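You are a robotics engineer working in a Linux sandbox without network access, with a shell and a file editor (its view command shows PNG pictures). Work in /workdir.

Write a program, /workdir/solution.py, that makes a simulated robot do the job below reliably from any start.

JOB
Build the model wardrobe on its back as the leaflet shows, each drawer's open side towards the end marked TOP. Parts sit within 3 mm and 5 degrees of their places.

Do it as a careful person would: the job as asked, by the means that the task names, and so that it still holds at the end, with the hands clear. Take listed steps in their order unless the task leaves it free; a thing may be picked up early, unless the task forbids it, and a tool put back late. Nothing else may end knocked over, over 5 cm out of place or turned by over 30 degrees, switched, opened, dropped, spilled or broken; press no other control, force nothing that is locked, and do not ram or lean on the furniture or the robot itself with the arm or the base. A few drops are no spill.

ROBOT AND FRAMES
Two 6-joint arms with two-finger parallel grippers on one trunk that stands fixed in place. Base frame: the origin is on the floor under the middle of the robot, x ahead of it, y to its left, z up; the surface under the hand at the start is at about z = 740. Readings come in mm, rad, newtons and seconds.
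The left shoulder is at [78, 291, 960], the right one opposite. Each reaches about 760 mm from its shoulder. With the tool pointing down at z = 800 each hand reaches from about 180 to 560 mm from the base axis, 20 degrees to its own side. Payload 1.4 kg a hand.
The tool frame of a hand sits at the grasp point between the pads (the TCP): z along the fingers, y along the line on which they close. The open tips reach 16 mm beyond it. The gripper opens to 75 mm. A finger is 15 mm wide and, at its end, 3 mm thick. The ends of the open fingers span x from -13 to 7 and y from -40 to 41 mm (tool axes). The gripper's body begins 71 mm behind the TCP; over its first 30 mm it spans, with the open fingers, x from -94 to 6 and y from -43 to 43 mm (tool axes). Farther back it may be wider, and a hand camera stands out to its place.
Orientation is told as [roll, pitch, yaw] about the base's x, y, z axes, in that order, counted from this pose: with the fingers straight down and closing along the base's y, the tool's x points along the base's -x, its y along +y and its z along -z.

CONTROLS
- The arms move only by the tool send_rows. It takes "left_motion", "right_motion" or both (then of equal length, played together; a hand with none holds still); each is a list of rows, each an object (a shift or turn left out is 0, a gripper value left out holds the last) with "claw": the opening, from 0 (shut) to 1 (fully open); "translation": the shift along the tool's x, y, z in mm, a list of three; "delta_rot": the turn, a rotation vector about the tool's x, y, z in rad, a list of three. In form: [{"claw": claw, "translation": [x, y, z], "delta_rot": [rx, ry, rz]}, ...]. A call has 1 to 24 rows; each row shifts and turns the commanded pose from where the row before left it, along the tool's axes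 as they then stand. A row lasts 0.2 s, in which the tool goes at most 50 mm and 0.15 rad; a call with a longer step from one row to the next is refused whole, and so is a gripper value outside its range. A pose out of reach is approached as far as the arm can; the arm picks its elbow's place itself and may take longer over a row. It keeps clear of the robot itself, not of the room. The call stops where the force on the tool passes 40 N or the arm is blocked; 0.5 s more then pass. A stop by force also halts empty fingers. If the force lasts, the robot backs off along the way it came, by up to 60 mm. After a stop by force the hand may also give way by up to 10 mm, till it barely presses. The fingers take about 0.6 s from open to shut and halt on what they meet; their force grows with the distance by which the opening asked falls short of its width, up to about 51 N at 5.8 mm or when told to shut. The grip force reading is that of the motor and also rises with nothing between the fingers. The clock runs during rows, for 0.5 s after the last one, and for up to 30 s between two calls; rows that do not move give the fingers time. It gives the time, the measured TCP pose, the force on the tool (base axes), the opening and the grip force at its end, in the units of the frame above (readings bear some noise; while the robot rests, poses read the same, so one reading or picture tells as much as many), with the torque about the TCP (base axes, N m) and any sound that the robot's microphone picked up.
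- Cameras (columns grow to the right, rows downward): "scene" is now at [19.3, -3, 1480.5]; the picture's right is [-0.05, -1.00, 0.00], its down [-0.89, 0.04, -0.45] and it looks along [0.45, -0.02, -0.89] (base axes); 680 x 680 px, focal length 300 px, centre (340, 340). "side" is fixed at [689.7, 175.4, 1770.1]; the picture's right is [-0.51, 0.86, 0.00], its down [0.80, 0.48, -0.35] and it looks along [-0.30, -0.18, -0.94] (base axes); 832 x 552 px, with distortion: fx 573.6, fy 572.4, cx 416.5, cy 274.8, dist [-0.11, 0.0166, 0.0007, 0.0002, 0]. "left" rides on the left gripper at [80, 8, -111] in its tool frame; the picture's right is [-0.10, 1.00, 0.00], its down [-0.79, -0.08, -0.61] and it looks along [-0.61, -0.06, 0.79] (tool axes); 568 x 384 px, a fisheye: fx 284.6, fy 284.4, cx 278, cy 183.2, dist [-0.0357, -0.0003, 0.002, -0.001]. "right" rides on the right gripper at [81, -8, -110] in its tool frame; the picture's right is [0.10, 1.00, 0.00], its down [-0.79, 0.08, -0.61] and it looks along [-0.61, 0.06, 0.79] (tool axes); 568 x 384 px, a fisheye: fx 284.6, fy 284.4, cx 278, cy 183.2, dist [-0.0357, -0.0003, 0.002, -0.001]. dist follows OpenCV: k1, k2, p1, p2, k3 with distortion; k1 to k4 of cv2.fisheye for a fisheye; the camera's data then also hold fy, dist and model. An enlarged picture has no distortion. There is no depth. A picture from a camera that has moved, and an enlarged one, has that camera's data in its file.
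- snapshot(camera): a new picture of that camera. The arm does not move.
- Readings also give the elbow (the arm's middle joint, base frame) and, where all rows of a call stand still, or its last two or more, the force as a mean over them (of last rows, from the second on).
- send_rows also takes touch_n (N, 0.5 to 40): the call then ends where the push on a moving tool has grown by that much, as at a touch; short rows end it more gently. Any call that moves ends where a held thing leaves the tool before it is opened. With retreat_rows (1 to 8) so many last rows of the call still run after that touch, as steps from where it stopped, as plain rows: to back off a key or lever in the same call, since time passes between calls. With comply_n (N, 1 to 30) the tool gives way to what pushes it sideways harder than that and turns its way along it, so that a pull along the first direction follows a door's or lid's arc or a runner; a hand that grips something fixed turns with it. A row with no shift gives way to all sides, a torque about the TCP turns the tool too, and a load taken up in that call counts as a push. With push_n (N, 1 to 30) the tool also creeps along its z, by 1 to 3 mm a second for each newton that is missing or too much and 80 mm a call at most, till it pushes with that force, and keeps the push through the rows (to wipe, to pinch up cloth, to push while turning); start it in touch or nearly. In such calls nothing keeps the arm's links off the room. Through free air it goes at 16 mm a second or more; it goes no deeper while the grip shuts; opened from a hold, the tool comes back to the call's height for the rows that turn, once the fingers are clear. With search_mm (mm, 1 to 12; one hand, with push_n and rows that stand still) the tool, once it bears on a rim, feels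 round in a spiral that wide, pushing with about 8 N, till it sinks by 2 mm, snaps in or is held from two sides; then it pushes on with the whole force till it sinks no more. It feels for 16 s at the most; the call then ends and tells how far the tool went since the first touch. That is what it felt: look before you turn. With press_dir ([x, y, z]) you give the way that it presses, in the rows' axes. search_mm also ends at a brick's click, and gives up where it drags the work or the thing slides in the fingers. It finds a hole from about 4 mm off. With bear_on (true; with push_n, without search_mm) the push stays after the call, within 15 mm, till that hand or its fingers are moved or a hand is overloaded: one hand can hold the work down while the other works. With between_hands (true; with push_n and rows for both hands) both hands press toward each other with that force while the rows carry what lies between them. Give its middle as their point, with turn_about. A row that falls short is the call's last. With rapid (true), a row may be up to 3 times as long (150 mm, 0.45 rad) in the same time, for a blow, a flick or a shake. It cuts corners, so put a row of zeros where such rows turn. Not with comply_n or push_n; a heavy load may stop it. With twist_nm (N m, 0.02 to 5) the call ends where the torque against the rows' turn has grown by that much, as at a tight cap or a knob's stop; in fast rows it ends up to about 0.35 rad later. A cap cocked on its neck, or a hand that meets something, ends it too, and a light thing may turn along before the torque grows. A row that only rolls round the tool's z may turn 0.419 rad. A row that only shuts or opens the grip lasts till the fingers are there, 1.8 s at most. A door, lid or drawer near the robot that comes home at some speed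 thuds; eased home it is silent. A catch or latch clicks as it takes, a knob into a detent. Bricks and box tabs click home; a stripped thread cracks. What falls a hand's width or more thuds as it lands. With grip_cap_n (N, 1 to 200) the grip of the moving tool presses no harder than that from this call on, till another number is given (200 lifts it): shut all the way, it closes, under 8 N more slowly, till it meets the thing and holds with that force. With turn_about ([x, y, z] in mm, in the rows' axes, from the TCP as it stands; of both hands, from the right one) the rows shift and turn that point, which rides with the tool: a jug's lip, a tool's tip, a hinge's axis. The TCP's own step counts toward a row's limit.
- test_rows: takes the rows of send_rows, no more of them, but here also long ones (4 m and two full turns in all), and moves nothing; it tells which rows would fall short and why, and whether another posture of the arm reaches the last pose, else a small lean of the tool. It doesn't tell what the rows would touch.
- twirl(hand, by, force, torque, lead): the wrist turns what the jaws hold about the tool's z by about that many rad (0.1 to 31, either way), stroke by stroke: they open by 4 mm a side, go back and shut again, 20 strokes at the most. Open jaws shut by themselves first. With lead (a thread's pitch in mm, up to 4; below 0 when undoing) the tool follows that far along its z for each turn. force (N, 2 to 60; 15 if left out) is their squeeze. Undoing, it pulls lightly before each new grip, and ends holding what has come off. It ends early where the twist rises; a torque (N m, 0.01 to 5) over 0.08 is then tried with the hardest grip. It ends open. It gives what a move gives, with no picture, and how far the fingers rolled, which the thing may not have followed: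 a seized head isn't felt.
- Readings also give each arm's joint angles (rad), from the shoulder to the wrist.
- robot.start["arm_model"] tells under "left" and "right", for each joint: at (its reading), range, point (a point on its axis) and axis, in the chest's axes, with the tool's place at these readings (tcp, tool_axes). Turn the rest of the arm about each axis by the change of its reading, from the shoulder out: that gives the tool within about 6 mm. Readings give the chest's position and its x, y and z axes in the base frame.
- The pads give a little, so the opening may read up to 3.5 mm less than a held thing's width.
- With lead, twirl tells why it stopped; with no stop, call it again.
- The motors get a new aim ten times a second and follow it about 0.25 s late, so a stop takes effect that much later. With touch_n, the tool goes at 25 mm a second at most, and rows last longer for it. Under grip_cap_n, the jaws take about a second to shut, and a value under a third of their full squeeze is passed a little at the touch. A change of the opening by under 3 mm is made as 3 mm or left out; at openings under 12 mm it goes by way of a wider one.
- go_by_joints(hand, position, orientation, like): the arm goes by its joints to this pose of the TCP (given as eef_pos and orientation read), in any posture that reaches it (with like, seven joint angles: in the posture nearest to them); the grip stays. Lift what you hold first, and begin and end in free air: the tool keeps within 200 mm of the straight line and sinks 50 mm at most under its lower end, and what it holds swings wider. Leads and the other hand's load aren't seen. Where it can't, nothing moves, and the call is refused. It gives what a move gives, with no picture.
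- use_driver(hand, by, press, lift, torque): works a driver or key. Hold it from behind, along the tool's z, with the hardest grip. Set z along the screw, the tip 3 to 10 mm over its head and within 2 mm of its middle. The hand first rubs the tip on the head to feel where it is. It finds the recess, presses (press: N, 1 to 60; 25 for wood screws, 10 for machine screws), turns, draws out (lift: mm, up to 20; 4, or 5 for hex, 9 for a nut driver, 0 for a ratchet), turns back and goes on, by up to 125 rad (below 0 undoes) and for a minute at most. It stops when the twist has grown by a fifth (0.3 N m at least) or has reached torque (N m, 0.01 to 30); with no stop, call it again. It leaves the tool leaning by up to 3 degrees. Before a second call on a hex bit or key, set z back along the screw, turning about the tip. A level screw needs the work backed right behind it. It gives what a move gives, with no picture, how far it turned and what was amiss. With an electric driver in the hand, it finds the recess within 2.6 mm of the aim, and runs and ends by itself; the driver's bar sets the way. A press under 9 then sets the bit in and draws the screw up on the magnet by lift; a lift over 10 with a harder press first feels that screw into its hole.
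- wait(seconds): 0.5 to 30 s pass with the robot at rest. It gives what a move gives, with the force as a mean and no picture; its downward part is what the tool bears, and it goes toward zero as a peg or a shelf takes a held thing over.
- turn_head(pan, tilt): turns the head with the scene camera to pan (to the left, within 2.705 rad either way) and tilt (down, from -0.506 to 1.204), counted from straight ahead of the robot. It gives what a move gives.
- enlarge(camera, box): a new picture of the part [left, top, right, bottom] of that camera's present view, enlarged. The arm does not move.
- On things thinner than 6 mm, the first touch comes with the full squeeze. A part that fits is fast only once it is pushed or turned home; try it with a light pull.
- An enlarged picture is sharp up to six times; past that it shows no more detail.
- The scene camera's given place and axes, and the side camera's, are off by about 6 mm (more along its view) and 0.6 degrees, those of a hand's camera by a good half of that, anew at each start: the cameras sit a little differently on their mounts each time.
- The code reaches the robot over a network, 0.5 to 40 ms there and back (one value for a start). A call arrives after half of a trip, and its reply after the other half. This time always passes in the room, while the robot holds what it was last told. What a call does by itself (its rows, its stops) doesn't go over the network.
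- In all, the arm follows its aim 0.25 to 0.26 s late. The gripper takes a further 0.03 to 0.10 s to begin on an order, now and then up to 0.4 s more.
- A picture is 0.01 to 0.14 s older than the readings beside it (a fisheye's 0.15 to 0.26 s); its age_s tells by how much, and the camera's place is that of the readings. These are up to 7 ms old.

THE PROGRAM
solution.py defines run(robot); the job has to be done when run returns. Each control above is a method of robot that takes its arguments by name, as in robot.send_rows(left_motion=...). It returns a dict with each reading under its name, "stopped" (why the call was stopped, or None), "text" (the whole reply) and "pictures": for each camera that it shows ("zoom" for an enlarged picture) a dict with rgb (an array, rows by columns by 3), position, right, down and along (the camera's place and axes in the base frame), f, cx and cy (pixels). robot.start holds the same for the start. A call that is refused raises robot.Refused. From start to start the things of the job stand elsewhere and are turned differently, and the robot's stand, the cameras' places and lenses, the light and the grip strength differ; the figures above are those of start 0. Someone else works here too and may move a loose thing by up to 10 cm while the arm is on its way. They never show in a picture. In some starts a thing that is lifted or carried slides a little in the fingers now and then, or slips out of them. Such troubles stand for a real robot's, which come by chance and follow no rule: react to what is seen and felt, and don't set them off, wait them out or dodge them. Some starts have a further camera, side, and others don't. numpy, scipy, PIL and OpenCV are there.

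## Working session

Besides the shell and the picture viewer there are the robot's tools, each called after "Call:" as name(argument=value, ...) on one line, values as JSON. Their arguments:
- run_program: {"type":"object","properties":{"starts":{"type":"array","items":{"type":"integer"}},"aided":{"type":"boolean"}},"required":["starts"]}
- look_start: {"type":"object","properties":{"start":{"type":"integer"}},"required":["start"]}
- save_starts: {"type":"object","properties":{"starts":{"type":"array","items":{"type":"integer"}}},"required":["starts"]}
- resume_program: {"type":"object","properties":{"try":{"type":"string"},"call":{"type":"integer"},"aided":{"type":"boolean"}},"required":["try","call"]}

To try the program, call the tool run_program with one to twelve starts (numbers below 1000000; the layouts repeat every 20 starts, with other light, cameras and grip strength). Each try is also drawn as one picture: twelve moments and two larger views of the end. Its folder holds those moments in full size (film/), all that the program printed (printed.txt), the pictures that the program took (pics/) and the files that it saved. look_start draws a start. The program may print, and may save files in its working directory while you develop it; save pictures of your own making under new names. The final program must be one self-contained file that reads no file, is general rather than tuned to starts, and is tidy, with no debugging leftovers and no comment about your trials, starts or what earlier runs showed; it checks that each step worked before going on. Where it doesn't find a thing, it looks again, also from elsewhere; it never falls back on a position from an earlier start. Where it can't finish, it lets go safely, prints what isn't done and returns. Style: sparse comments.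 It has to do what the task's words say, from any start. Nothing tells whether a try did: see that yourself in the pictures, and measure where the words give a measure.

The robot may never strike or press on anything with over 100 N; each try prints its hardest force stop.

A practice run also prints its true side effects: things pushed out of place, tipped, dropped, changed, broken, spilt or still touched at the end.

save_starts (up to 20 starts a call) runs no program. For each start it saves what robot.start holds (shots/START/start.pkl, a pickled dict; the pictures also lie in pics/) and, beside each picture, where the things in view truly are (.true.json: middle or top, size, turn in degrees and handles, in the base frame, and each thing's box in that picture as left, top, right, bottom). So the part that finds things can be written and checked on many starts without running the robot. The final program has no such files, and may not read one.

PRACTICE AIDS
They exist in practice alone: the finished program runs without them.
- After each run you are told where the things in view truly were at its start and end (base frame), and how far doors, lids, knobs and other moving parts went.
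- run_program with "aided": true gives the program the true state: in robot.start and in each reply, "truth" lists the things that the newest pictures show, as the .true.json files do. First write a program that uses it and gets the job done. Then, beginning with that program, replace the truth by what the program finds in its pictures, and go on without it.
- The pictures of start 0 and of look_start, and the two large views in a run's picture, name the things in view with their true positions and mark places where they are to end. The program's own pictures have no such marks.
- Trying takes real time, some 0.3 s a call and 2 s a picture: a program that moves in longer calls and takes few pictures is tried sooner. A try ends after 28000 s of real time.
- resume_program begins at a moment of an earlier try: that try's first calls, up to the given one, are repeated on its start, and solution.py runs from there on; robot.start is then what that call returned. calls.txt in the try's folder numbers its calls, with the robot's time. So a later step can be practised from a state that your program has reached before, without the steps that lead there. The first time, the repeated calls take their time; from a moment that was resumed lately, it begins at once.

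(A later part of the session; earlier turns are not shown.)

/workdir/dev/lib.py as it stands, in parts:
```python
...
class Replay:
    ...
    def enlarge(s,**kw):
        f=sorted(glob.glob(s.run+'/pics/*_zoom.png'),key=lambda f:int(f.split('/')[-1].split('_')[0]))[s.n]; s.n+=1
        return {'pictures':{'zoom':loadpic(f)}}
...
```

```bash
cd /workdir; grep -n "TROUBLE\|STOPPED\|SOUND\|identify\|flips\|PASS" runs/020_start4/log.txt | cut -c1-200 | head -40; grep -il "slip" runs/*/log.txt runs/*/printed.txt; ls runs/020_start4 | grep -v "^o\|^st\|^ck\|^i[0-9]"
```

```text
22:  27   76  27 TROUBLE no left rack is to be seen
693:1039 1365 159 TROUBLE the drawer is not where it was
991:1513 2184 235 TROUBLE the door doesn't go in
1064:1666 2469 255 TROUBLE the door doesn't go in
1209:1904 2875 291 TROUBLE the door doesn't go in
1211:1909 2887 292 STOPPED stopped in row 17 (left hand): the held thing left the tool; the commanded pose is now the measured one
1212:1909 2887 292 SOUND ['heard: thud']
1213:1909 2887 292 TROUBLE the left arm stopped in row 17 (left hand): the held thing left the tool; the commanded pose is now the measured one
1220:1927 2918 305 flips door [237, 266, 265, 75]
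1221:1927 2919 305 flips door [215, 134, 159, 254]
1222:1927 2919 305 identify door 0.99/172 1.00/96 [353.49 427.76 759.03  -1.67 172.26  -0.59]
calls.txt
film
film.png
log.txt
pics
printed.txt
solution.py
```

```bash
cd /workdir; sed -n '676,720p;1195,1240p' runs/020_start4/log.txt | cut -c1-200; cat runs/020_start4/printed.txt | cut -c1-200
```

```text
1022 1336 156 down -30.7 [ -0.03  -1.25 -33.24  -0.77  -1.12 -32.08] [-0.42 -0.    0.31 -0.  ] [1.5 0.4 0.2]
1025 1344 156    obs top 0.94/1168 own 0.89/835 held 0.98/46 dh [-0.1 -0.3  0.3  0.  -0.1  0. ] [-0.  -0.1 -0.1  0.1 -0.  -0.1] motor [-0.7 -0.7  0.8 -0.6  0.3 -0. ]
1025 1344 156 down -60.9 [  0.34  -1.22 -60.32  -0.19  -1.3  -59.55] [-0.22 -0.    0.31 -0.  ] [-1.1 -0.6  3. ]
1029 1349 157       improve drawer 1801.0 1798.0 [-0.11 -0.14  0.4   0.06  0.03  0.12]
1029 1349 157    obs top 0.94/1149 own 0.89/838  dh [ 0.2 -0.1 -0.3  0.   0.1 -0.1]  motor [-0.7 -0.7  0.8 -0.6  0.3 -0. ]
1029 1349 157 settle drawer [ 0.96 53.  ] [-0.14 -0.63  0.94  0.56  0.06  0.05]
1032 1356 157       improve drawer side 1486.0 1477.0 [-0.   -0.02 -0.01 -0.01 -0.   -0.  ]
1032 1356 158       improve hanging side 1486.0 1477.0 [-0.01  0.01  0.02  0.01 -0.    0.  ]
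1032 1356 158 built 0.95/120 0.96/154 1.00/55 1.00/21 1.00/59 1.00/60 0.75/46 1.00/69 0.99/164 1.00/115 1.00/101 1.00/88 1.00/98
1033 1357 158 CHECKPOINT [13  0]
1033 1357 158 PLAN drawer right 2.19 [ 4.02 -0.   78.13] [-0.34  0.   -0.94] [-0. -1.  0.]
1037 1363 158       improve  148.0 180.0 [ 0.01  0.09 -0.04 -0.03 -0.02 -0.  ]
1037 1363 158       improve drawer 180.0 235.0 [ -2.89 -11.13   0.01   0.01   0.    -0.27]
1037 1363 159       improve  235.0 220.0 [ 0.99  0.44  3.71 -0.03  1.17  0.33]
1037 1363 159       improve drawer 235.0 231.0 [ -8.43 -11.81   0.     0.    -0.01   0.02]
1037 1363 159    obs top 0.72/305 own 0.58/177  dh [-1.3  0.3 -1.1 -0.4 -0.4 -0.2]  motor [-0.5 -0.7 -1.1 -0.2  0.3 -0.1]
1037 1363 159 pick drawer 18.07 [ 0.24 37.  ] [  0.3  -12.04 -46.92   0.16   0.25  -0.03]
1039 1365 159 TROUBLE the drawer is not where it was
1039 1365 159 CHECKPOINT [13  1]
1044 1370 159       improve drawer 155.0 167.0 [ -9.21 -11.16  -0.01  -0.01  -0.     0.17]
1050 1374 160 near? drawer [ 0.86 81.  ] [-46.24 -64.56  22.58]
1050 1378 164 discover drawer 0.91 [ 546.   -444.55  739.79] 141.71
1051 1381 165       improve drawer side 1484.0 1497.0 [ 0.06 -0.03 -0.15  0.02 -0.   -0.  ]
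1051 1382 165       improve hanging side 1497.0 1486.0 [-0.02 -0.01  0.01 -0.04 -0.    0.  ]
1051 1382 165 built 0.95/119 0.96/158 1.00/55 1.00/21 0.98/58 1.00/60 0.74/45 1.00/70 0.99/170 1.00/120 0.99/103 0.99/87 1.00/98
1052 1383 165 CHECKPOINT [13  0]
1052 1383 165 PLAN drawer right 2.16 [ 4.02 -0.   78.13] [-0.34  0.   -0.94] [-0. -1.  0.]
1055 1386 166       improve drawer 502.0 499.0 [ 0.01  0.03 -0.    0.   -0.    0.14]
1055 1386 166    obs top 0.84/342 own 0.89/258  dh [ 0.8 -0.   0.2  0.7  0.4  0.1]  motor [-0.1 -0.1 -0.3  0.  -0.   0. ]
1055 1386 166 pick drawer 18.07 [  0.99 141.  ] [  4.51  -0.51 -48.45  -1.05  -0.95   0.5 ]
1058 1388 166    obs top 0.83/301 own 0.94/266  dh [ 0.1  0.7  0.1  0.1 -0.   0. ]  motor [-0.9 -0.5  0.7  0.3  0.4 -0.2]
1058 1388 166 pick drawer 0 [  0.97 109.  ] [  0.71  -0.1  -18.76  -0.4   -0.43   0.24]
1062 1390 166    obs top 0.83/296 own 0.93/242  dh [-0.1  0.3 -0.4 -0.1  0.1  0. ]  motor [-0.2  0.1  0.5  0.  -0.4 -0.1]
1062 1390 166 pick drawer 0 [  0.99 105.  ] [ 0.26 -0.43 -0.17  0.03  0.31  0.03]
1064 1392 166 gripped 7.2
1068 1396 166       improve drawer 425.0 434.0 [ 0.02  0.   -0.31 -0.03 -0.1   0.04]
1068 1396 166    obs top 0.93/193 own 0.90/275 held 0.95/99 dh [ 0.5  0.8 -0.4 -0.2  0.1  0.1] [ 0.4 -0.1  0.7 -0.1 -0.  -0.2] motor [-1.3  0.2 -8.4  0.3  0.7 -0.1]
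1068 1396 166 lifted [ 0.95 99.  ] [-1.45 -0.11 -1.21 -0.06  0.13  0.24]
1072 1403 167       improve back 1567.0 1588.0 [-0.01 -0.01 -0.    0.   -0.   -0.  ]
1072 1403 168       improve drawer 1588.0 1565.0 [-0.01  0.03 -0.05 -0.03 -0.02 -0.01]
1072 1403 168    obs top 0.90/994 own 0.90/788 held 0.98/159 dh [-0.1 -0.3 -0.   0.  -0.   0. ] [-0.1  0.  -0.1  0.1  0.1  0.3] motor [-1.3  0.2 -8.4  0.3  0.7 -0.1]
1072 1403 168 facing -1 0.36
1077 1421 170       improve drawer 317.0 325.0 [ 0.01  0.08 -0.05 -0.08 -0.03 -0.03]
1077 1421 170    obs top 0.94/211 own 0.95/125 held 0.93/185 dh [-0.3  1.6 -1.3  0.5 -0.2  0.1] [0.1 0.  0.1 0.1 0.  0.1] motor [-1.3  0.2 -8.4  0.3  0.7 -0.1]
1081 1426 170    obs top 0.99/217 own 0.91/124 held 0.97/188 dh [-0.5 -0.7 -0.5  0.1 -0.  -0.2] [-0.   0.   0.1  0.  -0.1 -0. ] motor [-1.3 -0.   0.8 -0.1  0.2 -0.3]
1879 2825 289    obs top 0.94/1282 own 0.91/832 held 0.97/137 dh [-0.  -0.1 -0.1 -0.   0.  -0.1] [-0.1 -0.   0.2 -0.  -0.3 -0.1] motor [ 3.  -1.6  5.  -0.5 -0.8  0.2]
1879 2825 289 work in [-2. -6. -7.] [0.  2.7] [ 0.28 -6.   -3.38  3.19 -5.59 -0.24] [ 1.05 -0.   -1.88  0.  ] [-1.  -0.6  3. ]
1882 2831 289    obs top 0.93/1290 own 0.92/865 held 0.96/134 dh [ 0.3 -0.3  0.  -0.2 -0.1  0.1] [ 0.2 -0.  -0.3  0.   0.1 -0. ] motor [ 3.  -1.6  5.  -0.5 -0.8  0.2]
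1882 2831 289 work in [-2. -6. -7.] [0.  3.6] [ 0.18 -6.65 -3.23  3.37 -5.17 -1.36] [ 1.32 -0.   -1.88  0.  ] [-0.8 -0.4  2.7]
1892 2846 290    obs top 0.93/1269 own 0.93/847 held 0.96/135 dh [ 0.7  1.4 -0.3 -0.2  0.3  0.3] [ 0.1 -0.   0.1 -0.  -0.1 -0. ] motor [ 2.6 -0.9  0.4 -0.6 -0.2  0.3]
1892 2846 290 line up [-2. -4.  4.] [ 0.17 -4.28 -3.89  2.98 -1.96  3.96] [ 1.09 -0.   -1.87  0.  ] [0.1 0.3 1.3]
1895 2852 290    obs top 0.93/1270 own 0.92/883 held 0.95/127 dh [-0.3 -0.7  0.3  0.2 -0.3 -0.1] [-0.1  0.  -0.  -0.   0.1  0. ] motor [ 3.  -0.7  4.3 -0.7 -0.7  0. ]
1895 2853 290 work in [-2. -6. -7.] [0. 0.] [-0.06 -4.65 -3.33  2.87 -4.77 -0.83] [ 0.95 -0.   -1.99 -0.  ] [-1.2  1.   0.8]
1898 2861 290    obs top 0.94/1271 own 0.91/830 held 0.96/128 dh [-0.7 -0.5  0.1  0.   0.  -0.2] [-0.   0.  -0.1  0.  -0.   0.1] motor [ 3.  -0.7  4.3 -0.7 -0.7  0. ]
1898 2861 290 work in [-2. -6. -7.] [0.  1.8] [-0.03 -4.99 -2.99  3.1  -4.81 -1.14] [ 1.19 -0.   -1.95 -0.  ] [ 0.4 -0.1  3. ]
1901 2868 291    obs top 0.93/1276 own 0.92/839 held 0.97/130 dh [-0.4  0.1 -0.1  0.   0.1 -0.1] [-0.  -0.   0.1  0.  -0.3 -0. ] motor [ 3.  -0.7  4.3 -0.7 -0.7  0. ]
1901 2868 291 work in [-2. -6. -7.] [0.  2.7] [-0.02 -5.34 -3.58  3.22 -4.87 -0.83] [ 1.34 -0.   -1.91 -0.  ] [ 1.  -1.   5.1]
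1904 2875 291    obs top 0.94/1263 own 0.92/838 held 0.97/132 dh [ 0.5 -0.2 -0.  -0.  -0.   0. ] [ 0.1  0.  -0.2 -0.   0.1 -0. ] motor [ 3.  -0.7  4.3 -0.7 -0.7  0. ]
1904 2875 291 work in [-2. -6. -7.] [0.  3.6] [ 0.02 -6.22 -3.17  3.37 -4.54 -1.47] [ 1.38 -0.   -1.99 -0.  ] [0.5 0.  4. ]
1904 2875 291 TROUBLE the door doesn't go in
1904 2875 291 CHECKPOINT [16  1]
1909 2887 292 STOPPED stopped in row 17 (left hand): the held thing left the tool; the commanded pose is now the measured one
1909 2887 292 SOUND ['heard: thud']
1909 2887 292 TROUBLE the left arm stopped in row 17 (left hand): the held thing left the tool; the commanded pose is now the measured one
1909 2887 292 CHECKPOINT [16  1]
1920 2896 293 near? door [ 0.42 38.  ] [ 1.42 71.63 65.03]
1920 2899 296 discover door None [  0.   0. 740.] 0.0
1926 2912 300       improve  271.0 469.0 [-0.47  0.34  0.6   0.03  0.01  0.02]
1926 2912 300       improve door 469.0 439.0 [-0.27 -0.23  0.55 -0.42 -0.02 -0.01]
1926 2912 300    obs top 0.76/262 own 0.91/322  dh [-0.   2.6  1.3 -0.2 -0.1  0.5]  motor [ 0.3  0.4 -3.9  0.3  0.4  0.1]
1927 2918 305 flips door [237, 266, 265, 75]
1927 2919 305 flips door [215, 134, 159, 254]
1927 2919 305 identify door 0.99/172 1.00/96 [353.49 427.76 759.03  -1.67 172.26  -0.59]
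1929 2924 306       improve divider 1222.0 1402.0 [-0.13  0.12  0.24  1.55  0.12  1.06]
1929 2924 306       improve drawer side 1402.0 1448.0 [-0.04  0.12  0.02  0.21 -0.01  0.04]
1929 2924 306       improve hanging side 1448.0 1450.0 [-0.04  0.05  0.15  0.04 -0.   -0.01]
1929 2924 306 built 0.93/69 0.97/139 1.00/53 1.00/20 0.95/21 1.00/22 0.93/28 0.98/130 1.00/55 1.00/75 1.00/158 1.00/106 0.99/107 1.00/44 1.00/51 1.00/77
1929 2924 306 UNSEATED door [-2.29  0.94  0.23 -1.03  0.02  0.07]
1932 2928 306 END rss 273
Setback: no left rack is to be seen.
Setback: the drawer is not where it was.
Setback: the door doesn't go in.
Setback: the door doesn't go in.
Setback: the door doesn't go in.
Setback: the left arm stopped in row 17 (left hand): the held thing left the tool; the commanded pose is now the measured one.
Not done: door, door.
```

```bash
cd /workdir; for r in 019_start9 018_start9 017_start4 020_start3 020_start4 020_start29 016_start1; do echo $r $(grep CHECKPOINT runs/$r/log.txt | sed -n '3p;$p' | cut -c1-15 | tr '\n' '|'); done; nproc; ps aux --sort=-%cpu | head -5 | cut -c1-150
```

```text
019_start9 132 151 34 C| 171 194 39 C|
018_start9
017_start4 295 343 48 C| 934 944 81 C|
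020_start3 96 144 36 C|1749 2492 295 C|
020_start4 38 88 29 C|1909 2887 292 C|
020_start29 169 210 40 C|1680 2395 247 C|
016_start1 157 264 49 C|1367 2105 227 C|
2
USER       PID %CPU %MEM    VSZ   RSS TTY      STAT START   TIME COMMAND
root        51 29.4  0.0      0     0 ?        S    Dec26 187:12 [kswapd0]
root      3431  0.7  0.0      0     0 ?        I<   Dec26   1:47 [kworker/1:1H-kblockd]
root         1  0.4  0.3  66428 13844 ?        S<Ll Dec26   3:08 /process_api --firecracker-init --addr 0.0.0.0:2024 --max-ws-buffer-size 32768 --blocgrep: runs/018_start9/log.txt: No such file or directory
```

```bash
cd /workdir; cat > solution.py <<'E'
import time
def run(robot):
    t=time.time()
    for k in range(8): robot.enlarge(camera="scene", box=[200,200,400,400])
    print("%.0f %.1f"%(t%10000,time.time()-t))
E
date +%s | cut -c7-
```

```text
8217
```

Call:
run_program(starts=[0,1,2,3,4,5,9,11])

```text
start 0: the program ran to its end; ended at 0 s after 8 calls; force stops 0; side effects: none; picture: runs/021_start0/film.png
truly, at the start (base frame, mm): grooved back panel middle [381.0, -9.0, 747.0], turned -90.0 degrees; hanging bay side middle [413.0, 145.0, 782.0], turned -90.0 degrees; drawer bay side middle [413.0, -225.0, 782.0], turned -90.0 degrees; model floor board middle [413.0, 185.0, 782.0], turned -90.0 degrees; model roof board middle [413.0, 225.0, 782.0], turned -90.0 degrees; model divider middle [413.0, -185.0, 782.0], turned -90.0 degrees; model clothes rail middle [415.0, 414.0, 762.0], turned -90.0 degrees; long model shelf middle [337.0, 265.0, 774.0], turned -90.0 degrees; long model shelf middle [489.0, 265.0, 774.0], turned -90.0 degrees; short model shelf middle [340.0, -265.0, 774.0], turned -90.0 degrees; short model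 shelf middle [486.0, -265.0, 774.0], turned -90.0 degrees; short model shelf middle [340.0, -305.0, 774.0], turned -90.0 degrees; short model shelf middle [486.0, -305.0, 774.0], turned -90.0 degrees; model drawer insert middle [367.0, -440.0, 776.0], turned 172.0 degrees; model drawer insert middle [606.0, -302.0, 776.0], turned -42.0 degrees; model drawer insert middle [533.0, -402.0, 776.0], turned 132.0 degrees
truly, at the end (base frame, mm): grooved back panel middle [381.0, -9.0, 747.0], turned -90.0 degrees; hanging bay side middle [413.0, 145.0, 782.0], turned -90.0 degrees; drawer bay side middle [413.0, -225.0, 782.0], turned -90.0 degrees; model floor board middle [413.0, 185.0, 782.0], turned -90.0 degrees; model roof board middle [413.0, 225.0, 782.0], turned -90.0 degrees; model divider middle [413.0, -185.0, 782.0], turned -90.0 degrees; model clothes rail middle [415.0, 414.0, 762.0], turned -90.0 degrees; long model shelf middle [337.0, 265.0, 774.0], turned -90.0 degrees; long model shelf middle [489.0, 265.0, 774.0], turned -90.0 degrees; short model shelf middle [340.0, -265.0, 774.0], turned -90.0 degrees; short model shelf middle [486.0, -265.0, 774.0], turned -90.0 degrees; short model shelf middle [340.0, -305.0, 774.0], turned -90.0 degrees; short model shelf middle [486.0, -305.0, 774.0], turned -90.0 degrees; model drawer insert middle [367.0, -440.0, 776.0], turned 172.0 degrees; model drawer insert middle [606.0, -302.0, 776.0], turned -42.0 degrees; model drawer insert middle [533.0, -402.0, 776.0], turned 132.0 degrees
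8303 7.0

start 1: the program ran to its end; ended at 0 s after 8 calls; force stops 0; side effects: none; picture: runs/021_start1/film.png
truly, at the start (base frame, mm): grooved back panel middle [439.0, -18.0, 747.0], turned -93.0 degrees; hanging bay side middle [463.0, 145.0, 782.0], turned -90.0 degrees; drawer bay side middle [463.0, -225.0, 782.0], turned -90.0 degrees; model floor board middle [463.0, 185.0, 782.0], turned -90.0 degrees; model roof board middle [463.0, 225.0, 782.0], turned -90.0 degrees; model divider middle [463.0, -185.0, 782.0], turned -90.0 degrees; model clothes rail middle [465.0, 414.0, 762.0], turned -90.0 degrees; long model shelf middle [387.0, 265.0, 774.0], turned -90.0 degrees; long model shelf middle [539.0, 265.0, 774.0], turned -90.0 degrees; short model shelf middle [390.0, -265.0, 774.0], turned -90.0 degrees; short model shelf middle [536.0, -265.0, 774.0], turned -90.0 degrees; short model shelf middle [390.0, -305.0, 774.0], turned -90.0 degrees; short model shelf middle [536.0, -305.0, 774.0], turned -90.0 degrees; model drawer insert middle [328.0, -390.0, 776.0], turned -14.0 degrees; model drawer insert middle [297.0, -496.0, 776.0], turned -133.0 degrees; model drawer insert middle [621.0, -510.0, 776.0], turned 111.0 degrees
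truly, at the end (base frame, mm): grooved back panel middle [439.0, -18.0, 747.0], turned -93.0 degrees; hanging bay side middle [463.0, 145.0, 782.0], turned -90.0 degrees; drawer bay side middle [463.0, -225.0, 782.0], turned -90.0 degrees; model floor board middle [463.0, 185.0, 782.0], turned -90.0 degrees; model roof board middle [463.0, 225.0, 782.0], turned -90.0 degrees; model divider middle [463.0, -185.0, 782.0], turned -90.0 degrees; model clothes rail middle [465.0, 414.0, 762.0], turned -90.0 degrees; long model shelf middle [387.0, 265.0, 774.0], turned -90.0 degrees; long model shelf middle [539.0, 265.0, 774.0], turned -90.0 degrees; short model shelf middle [390.0, -265.0, 774.0], turned -90.0 degrees; short model shelf middle [536.0, -265.0, 774.0], turned -90.0 degrees; short model shelf middle [390.0, -305.0, 774.0], turned -90.0 degrees; short model shelf middle [536.0, -305.0, 774.0], turned -90.0 degrees; model drawer insert middle [328.0, -390.0, 776.0], turned -14.0 degrees; model drawer insert middle [297.0, -496.0, 776.0], turned -133.0 degrees; model drawer insert middle [621.0, -510.0, 776.0], turned 111.0 degrees
8303 6.9

start 2: the program ran to its end; ended at 0 s after 8 calls; force stops 0; side effects: none; picture: runs/021_start2/film.png
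truly, at the start (base frame, mm): grooved back panel middle [401.0, -31.0, 747.0], turned -89.0 degrees; hanging bay side middle [413.0, 145.0, 782.0], turned -90.0 degrees; drawer bay side middle [413.0, -225.0, 782.0], turned -90.0 degrees; model floor board middle [413.0, 185.0, 782.0], turned -90.0 degrees; model roof board middle [413.0, 225.0, 782.0], turned -90.0 degrees; model divider middle [413.0, -185.0, 782.0], turned -90.0 degrees; model clothes rail middle [415.0, 414.0, 762.0], turned -90.0 degrees; long model shelf middle [337.0, 265.0, 774.0], turned -90.0 degrees; long model shelf middle [489.0, 265.0, 774.0], turned -90.0 degrees; short model shelf middle [340.0, -265.0, 774.0], turned -90.0 degrees; short model shelf middle [486.0, -265.0, 774.0], turned -90.0 degrees; short model shelf middle [340.0, -305.0, 774.0], turned -90.0 degrees; short model shelf middle [486.0, -305.0, 774.0], turned -90.0 degrees; model drawer insert middle [306.0, -481.0, 776.0], turned 105.0 degrees; model drawer insert middle [432.0, -382.0, 776.0], turned -173.0 degrees; model drawer insert middle [391.0, -475.0, 776.0], turned -73.0 degrees
truly, at the end (base frame, mm): grooved back panel middle [401.0, -31.0, 747.0], turned -89.0 degrees; hanging bay side middle [413.0, 145.0, 782.0], turned -90.0 degrees; drawer bay side middle [413.0, -225.0, 782.0], turned -90.0 degrees; model floor board middle [413.0, 185.0, 782.0], turned -90.0 degrees; model roof board middle [413.0, 225.0, 782.0], turned -90.0 degrees; model divider middle [413.0, -185.0, 782.0], turned -90.0 degrees; model clothes rail middle [415.0, 414.0, 762.0], turned -90.0 degrees; long model shelf middle [337.0, 265.0, 774.0], turned -90.0 degrees; long model shelf middle [489.0, 265.0, 774.0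], turned -90.0 degrees; short model shelf middle [340.0, -265.0, 774.0], turned -90.0 degrees; short model shelf middle [486.0, -265.0, 774.0], turned -90.0 degrees; short model shelf middle [340.0, -305.0, 774.0], turned -90.0 degrees; short model shelf middle [486.0, -305.0, 774.0], turned -90.0 degrees; model drawer insert middle [306.0, -481.0, 776.0], turned 105.0 degrees; model drawer insert middle [432.0, -382.0, 776.0], turned -173.0 degrees; model drawer insert middle [391.0, -475.0, 776.0], turned -73.0 degrees
8331 5.6

start 3: the program ran to its end; ended at 0 s after 8 calls; force stops 0; side effects: none; picture: runs/021_start3/film.png
truly, at the start (base frame, mm): grooved back panel middle [435.0, -29.0, 747.0], turned -86.0 degrees; hanging bay side middle [463.0, 145.0, 782.0], turned -90.0 degrees; drawer bay side middle [463.0, -225.0, 782.0], turned -90.0 degrees; model floor board middle [463.0, 185.0, 782.0], turned -90.0 degrees; model roof board middle [463.0, 225.0, 782.0], turned -90.0 degrees; model divider middle [463.0, -185.0, 782.0], turned -90.0 degrees; model clothes rail middle [465.0, 414.0, 762.0], turned -90.0 degrees; long model shelf middle [387.0, 265.0, 774.0], turned -90.0 degrees; long model shelf middle [539.0, 265.0, 774.0], turned -90.0 degrees; short model shelf middle [390.0, -265.0, 774.0], turned -90.0 degrees; short model shelf middle [536.0, -265.0, 774.0], turned -90.0 degrees; short model shelf middle [390.0, -305.0, 774.0], turned -90.0 degrees; short model shelf middle [536.0, -305.0, 774.0], turned -90.0 degrees; model drawer insert middle [279.0, -270.0, 776.0], turned 143.0 degrees; model drawer insert middle [352.0, -470.0, 776.0], turned -80.0 degrees; model drawer insert middle [501.0, -401.0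, 776.0], turned 93.0 degrees
truly, at the end (base frame, mm): grooved back panel middle [435.0, -29.0, 747.0], turned -86.0 degrees; hanging bay side middle [463.0, 145.0, 782.0], turned -90.0 degrees; drawer bay side middle [463.0, -225.0, 782.0], turned -90.0 degrees; model floor board middle [463.0, 185.0, 782.0], turned -90.0 degrees; model roof board middle [463.0, 225.0, 782.0], turned -90.0 degrees; model divider middle [463.0, -185.0, 782.0], turned -90.0 degrees; model clothes rail middle [465.0, 414.0, 762.0], turned -90.0 degrees; long model shelf middle [387.0, 265.0, 774.0], turned -90.0 degrees; long model shelf middle [539.0, 265.0, 774.0], turned -90.0 degrees; short model shelf middle [390.0, -265.0, 774.0], turned -90.0 degrees; short model shelf middle [536.0, -265.0, 774.0], turned -90.0 degrees; short model shelf middle [390.0, -305.0, 774.0], turned -90.0 degrees; short model shelf middle [536.0, -305.0, 774.0], turned -90.0 degrees; model drawer insert middle [279.0, -270.0, 776.0], turned 143.0 degrees; model drawer insert middle [352.0, -470.0, 776.0], turned -80.0 degrees; model drawer insert middle [501.0, -401.0, 776.0], turned 93.0 degrees
8331 6.3

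start 4: the program ran to its end; ended at 0 s after 8 calls; force stops 0; side effects: none; picture: runs/021_start4/film.png
truly, at the start (base frame, mm): grooved back panel middle [422.0, -31.0, 747.0], turned -88.0 degrees; hanging bay side middle [463.0, 145.0, 782.0], turned -90.0 degrees; drawer bay side middle [463.0, -225.0, 782.0], turned -90.0 degrees; model floor board middle [463.0, 185.0, 782.0], turned -90.0 degrees; model roof board middle [463.0, 225.0, 782.0], turned -90.0 degrees; model divider middle [463.0, -185.0, 782.0], turned -90.0 degrees; model clothes rail middle [465.0, 414.0, 762.0], turned -90.0 degrees; long model shelf middle [387.0, 265.0, 774.0], turned -90.0 degrees; long model shelf middle [539.0, 265.0, 774.0], turned -90.0 degrees; short model shelf middle [390.0, -265.0, 774.0], turned -90.0 degrees; short model shelf middle [536.0, -265.0, 774.0], turned -90.0 degrees; short model shelf middle [390.0, -305.0, 774.0], turned -90.0 degrees; short model shelf middle [536.0, -305.0, 774.0], turned -90.0 degrees; model drawer insert middle [330.0, -355.0, 776.0], turned 169.0 degrees; model drawer insert middle [550.0, -390.0, 776.0], turned -39.0 degrees; model drawer insert middle [442.0, -536.0, 776.0], turned 41.0 degrees
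truly, at the end (base frame, mm): grooved back panel middle [422.0, -31.0, 747.0], turned -88.0 degrees; hanging bay side middle [463.0, 145.0, 782.0], turned -90.0 degrees; drawer bay side middle [463.0, -225.0, 782.0], turned -90.0 degrees; model floor board middle [463.0, 185.0, 782.0], turned -90.0 degrees; model roof board middle [463.0, 225.0, 782.0], turned -90.0 degrees; model divider middle [463.0, -185.0, 782.0], turned -90.0 degrees; model clothes rail middle [465.0, 414.0, 762.0], turned -90.0 degrees; long model shelf middle [387.0, 265.0, 774.0], turned -90.0 degrees; long model shelf middle [539.0, 265.0, 774.0], turned -90.0 degrees; short model shelf middle [390.0, -265.0, 774.0], turned -90.0 degrees; short model shelf middle [536.0, -265.0, 774.0], turned -90.0 degrees; short model shelf middle [390.0, -305.0, 774.0], turned -90.0 degrees; short model shelf middle [536.0, -305.0, 774.0], turned -90.0 degrees; model drawer insert middle [330.0, -355.0, 776.0], turned 169.0 degrees; model drawer insert middle [550.0, -390.0, 776.0], turned -39.0 degrees; model drawer insert middle [442.0, -536.0, 776.0], turned 41.0 degrees
8304 7.1

start 5: the program ran to its end; ended at 0 s after 8 calls; force stops 0; side effects: none; picture: runs/021_start5/film.png
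truly, at the start (base frame, mm): grooved back panel middle [396.0, -29.0, 747.0], turned -89.0 degrees; hanging bay side middle [463.0, 145.0, 782.0], turned -90.0 degrees; drawer bay side middle [463.0, -225.0, 782.0], turned -90.0 degrees; model floor board middle [463.0, 185.0, 782.0], turned -90.0 degrees; model roof board middle [463.0, 225.0, 782.0], turned -90.0 degrees; model divider middle [463.0, -185.0, 782.0], turned -90.0 degrees; model clothes rail middle [465.0, 414.0, 762.0], turned -90.0 degrees; long model shelf middle [387.0, 265.0, 774.0], turned -90.0 degrees; long model shelf middle [539.0, 265.0, 774.0], turned -90.0 degrees; short model shelf middle [390.0, -265.0, 774.0], turned -90.0 degrees; short model shelf middle [536.0, -265.0, 774.0], turned -90.0 degrees; short model shelf middle [390.0, -305.0, 774.0], turned -90.0 degrees; short model shelf middle [536.0, -305.0, 774.0], turned -90.0 degrees; model drawer insert middle [341.0, -535.0, 776.0], turned -76.0 degrees; model drawer insert middle [527.0, -534.0, 776.0], turned 89.0 degrees; model drawer insert middle [646.0, -450.0, 776.0], turned -45.0 degrees
truly, at the end (base frame, mm): grooved back panel middle [396.0, -29.0, 747.0], turned -89.0 degrees; hanging bay side middle [463.0, 145.0, 782.0], turned -90.0 degrees; drawer bay side middle [463.0, -225.0, 782.0], turned -90.0 degrees; model floor board middle [463.0, 185.0, 782.0], turned -90.0 degrees; model roof board middle [463.0, 225.0, 782.0], turned -90.0 degrees; model divider middle [463.0, -185.0, 782.0], turned -90.0 degrees; model clothes rail middle [465.0, 414.0, 762.0], turned -90.0 degrees; long model shelf middle [387.0, 265.0, 774.0], turned -90.0 degrees; long model shelf middle [539.0, 265.0, 774.0],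 turned -90.0 degrees; short model shelf middle [390.0, -265.0, 774.0], turned -90.0 degrees; short model shelf middle [536.0, -265.0, 774.0], turned -90.0 degrees; short model shelf middle [390.0, -305.0, 774.0], turned -90.0 degrees; short model shelf middle [536.0, -305.0, 774.0], turned -90.0 degrees; model drawer insert middle [341.0, -535.0, 776.0], turned -76.0 degrees; model drawer insert middle [527.0, -534.0, 776.0], turned 89.0 degrees; model drawer insert middle [646.0, -450.0, 776.0], turned -45.0 degrees
8303 6.8

start 9: the program ran to its end; ended at 0 s after 8 calls; force stops 0; side effects: none; picture: runs/021_start9/film.png
truly, at the start (base frame, mm): grooved back panel middle [490.0, -23.0, 747.0], turned 174.0 degrees; hanging bay side middle [463.0, 145.0, 782.0], turned -90.0 degrees; drawer bay side middle [463.0, -225.0, 782.0], turned -90.0 degrees; model floor board middle [463.0, 185.0, 782.0], turned -90.0 degrees; model roof board middle [463.0, 225.0, 782.0], turned -90.0 degrees; model divider middle [463.0, -185.0, 782.0], turned -90.0 degrees; model clothes rail middle [465.0, 414.0, 762.0], turned -90.0 degrees; long model shelf middle [387.0, 265.0, 774.0], turned -90.0 degrees; long model shelf middle [539.0, 265.0, 774.0], turned -90.0 degrees; short model shelf middle [390.0, -265.0, 774.0], turned -90.0 degrees; short model shelf middle [536.0, -265.0, 774.0], turned -90.0 degrees; short model shelf middle [390.0, -305.0, 774.0], turned -90.0 degrees; short model shelf middle [536.0, -305.0, 774.0], turned -90.0 degrees; model drawer insert middle [272.0, -358.0, 776.0], turned -99.0 degrees; model drawer insert middle [492.0, -402.0, 776.0], turned -77.0 degrees; model drawer insert middle [628.0, -310.0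, 776.0], turned -109.0 degrees
truly, at the end (base frame, mm): grooved back panel middle [490.0, -23.0, 747.0], turned 174.0 degrees; hanging bay side middle [463.0, 145.0, 782.0], turned -90.0 degrees; drawer bay side middle [463.0, -225.0, 782.0], turned -90.0 degrees; model floor board middle [463.0, 185.0, 782.0], turned -90.0 degrees; model roof board middle [463.0, 225.0, 782.0], turned -90.0 degrees; model divider middle [463.0, -185.0, 782.0], turned -90.0 degrees; model clothes rail middle [465.0, 414.0, 762.0], turned -90.0 degrees; long model shelf middle [387.0, 265.0, 774.0], turned -90.0 degrees; long model shelf middle [539.0, 265.0, 774.0], turned -90.0 degrees; short model shelf middle [390.0, -265.0, 774.0], turned -90.0 degrees; short model shelf middle [536.0, -265.0, 774.0], turned -90.0 degrees; short model shelf middle [390.0, -305.0, 774.0], turned -90.0 degrees; short model shelf middle [536.0, -305.0, 774.0], turned -90.0 degrees; model drawer insert middle [272.0, -358.0, 776.0], turned -99.0 degrees; model drawer insert middle [492.0, -402.0, 776.0], turned -77.0 degrees; model drawer insert middle [628.0, -310.0, 776.0], turned -109.0 degrees
8333 6.0

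start 11: the program ran to its end; ended at 0 s after 8 calls; force stops 0; side effects: none; picture: runs/021_start11/film.png
truly, at the start (base frame, mm): grooved back panel middle [368.0, -30.0, 747.0], turned -91.0 degrees; hanging bay side middle [413.0, 145.0, 782.0], turned -90.0 degrees; drawer bay side middle [413.0, -225.0, 782.0], turned -90.0 degrees; model floor board middle [413.0, 185.0, 782.0], turned -90.0 degrees; model roof board middle [413.0, 225.0, 782.0], turned -90.0 degrees; model divider middle [413.0, -185.0, 782.0], turned -90.0 degrees; model clothes rail middle [415.0, 414.0, 762.0], turned -90.0 degrees; long model shelf middle [337.0, 265.0, 774.0], turned -90.0 degrees; long model shelf middle [489.0, 265.0, 774.0], turned -90.0 degrees; short model shelf middle [340.0, -265.0, 774.0], turned -90.0 degrees; short model shelf middle [486.0, -265.0, 774.0], turned -90.0 degrees; short model shelf middle [340.0, -305.0, 774.0], turned -90.0 degrees; short model shelf middle [486.0, -305.0, 774.0], turned -90.0 degrees; model drawer insert middle [313.0, -459.0, 776.0], turned -143.0 degrees; model drawer insert middle [573.0, -387.0, 776.0], turned 146.0 degrees; model drawer insert middle [474.0, -513.0, 776.0], turned -90.0 degrees
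truly, at the end (base frame, mm): grooved back panel middle [368.0, -30.0, 747.0], turned -91.0 degrees; hanging bay side middle [413.0, 145.0, 782.0], turned -90.0 degrees; drawer bay side middle [413.0, -225.0, 782.0], turned -90.0 degrees; model floor board middle [413.0, 185.0, 782.0], turned -90.0 degrees; model roof board middle [413.0, 225.0, 782.0], turned -90.0 degrees; model divider middle [413.0, -185.0, 782.0], turned -90.0 degrees; model clothes rail middle [415.0, 414.0, 762.0], turned -90.0 degrees; long model shelf middle [337.0, 265.0, 774.0], turned -90.0 degrees; long model shelf middle [489.0, 265.0, 774.0], turned -90.0 degrees; short model shelf middle [340.0, -265.0, 774.0], turned -90.0 degrees; short model shelf middle [486.0, -265.0, 774.0], turned -90.0 degrees; short model shelf middle [340.0, -305.0, 774.0], turned -90.0 degrees; short model shelf middle [486.0, -305.0, 774.0], turned -90.0 degrees; model drawer insert middle [313.0, -459.0, 776.0], turned -143.0 degrees; model drawer insert middle [573.0, -387.0, 776.0], turned 146.0 degrees; model drawer insert middle [474.0, -513.0, 776.0], turned -90.0 degrees
8329 6.5
```

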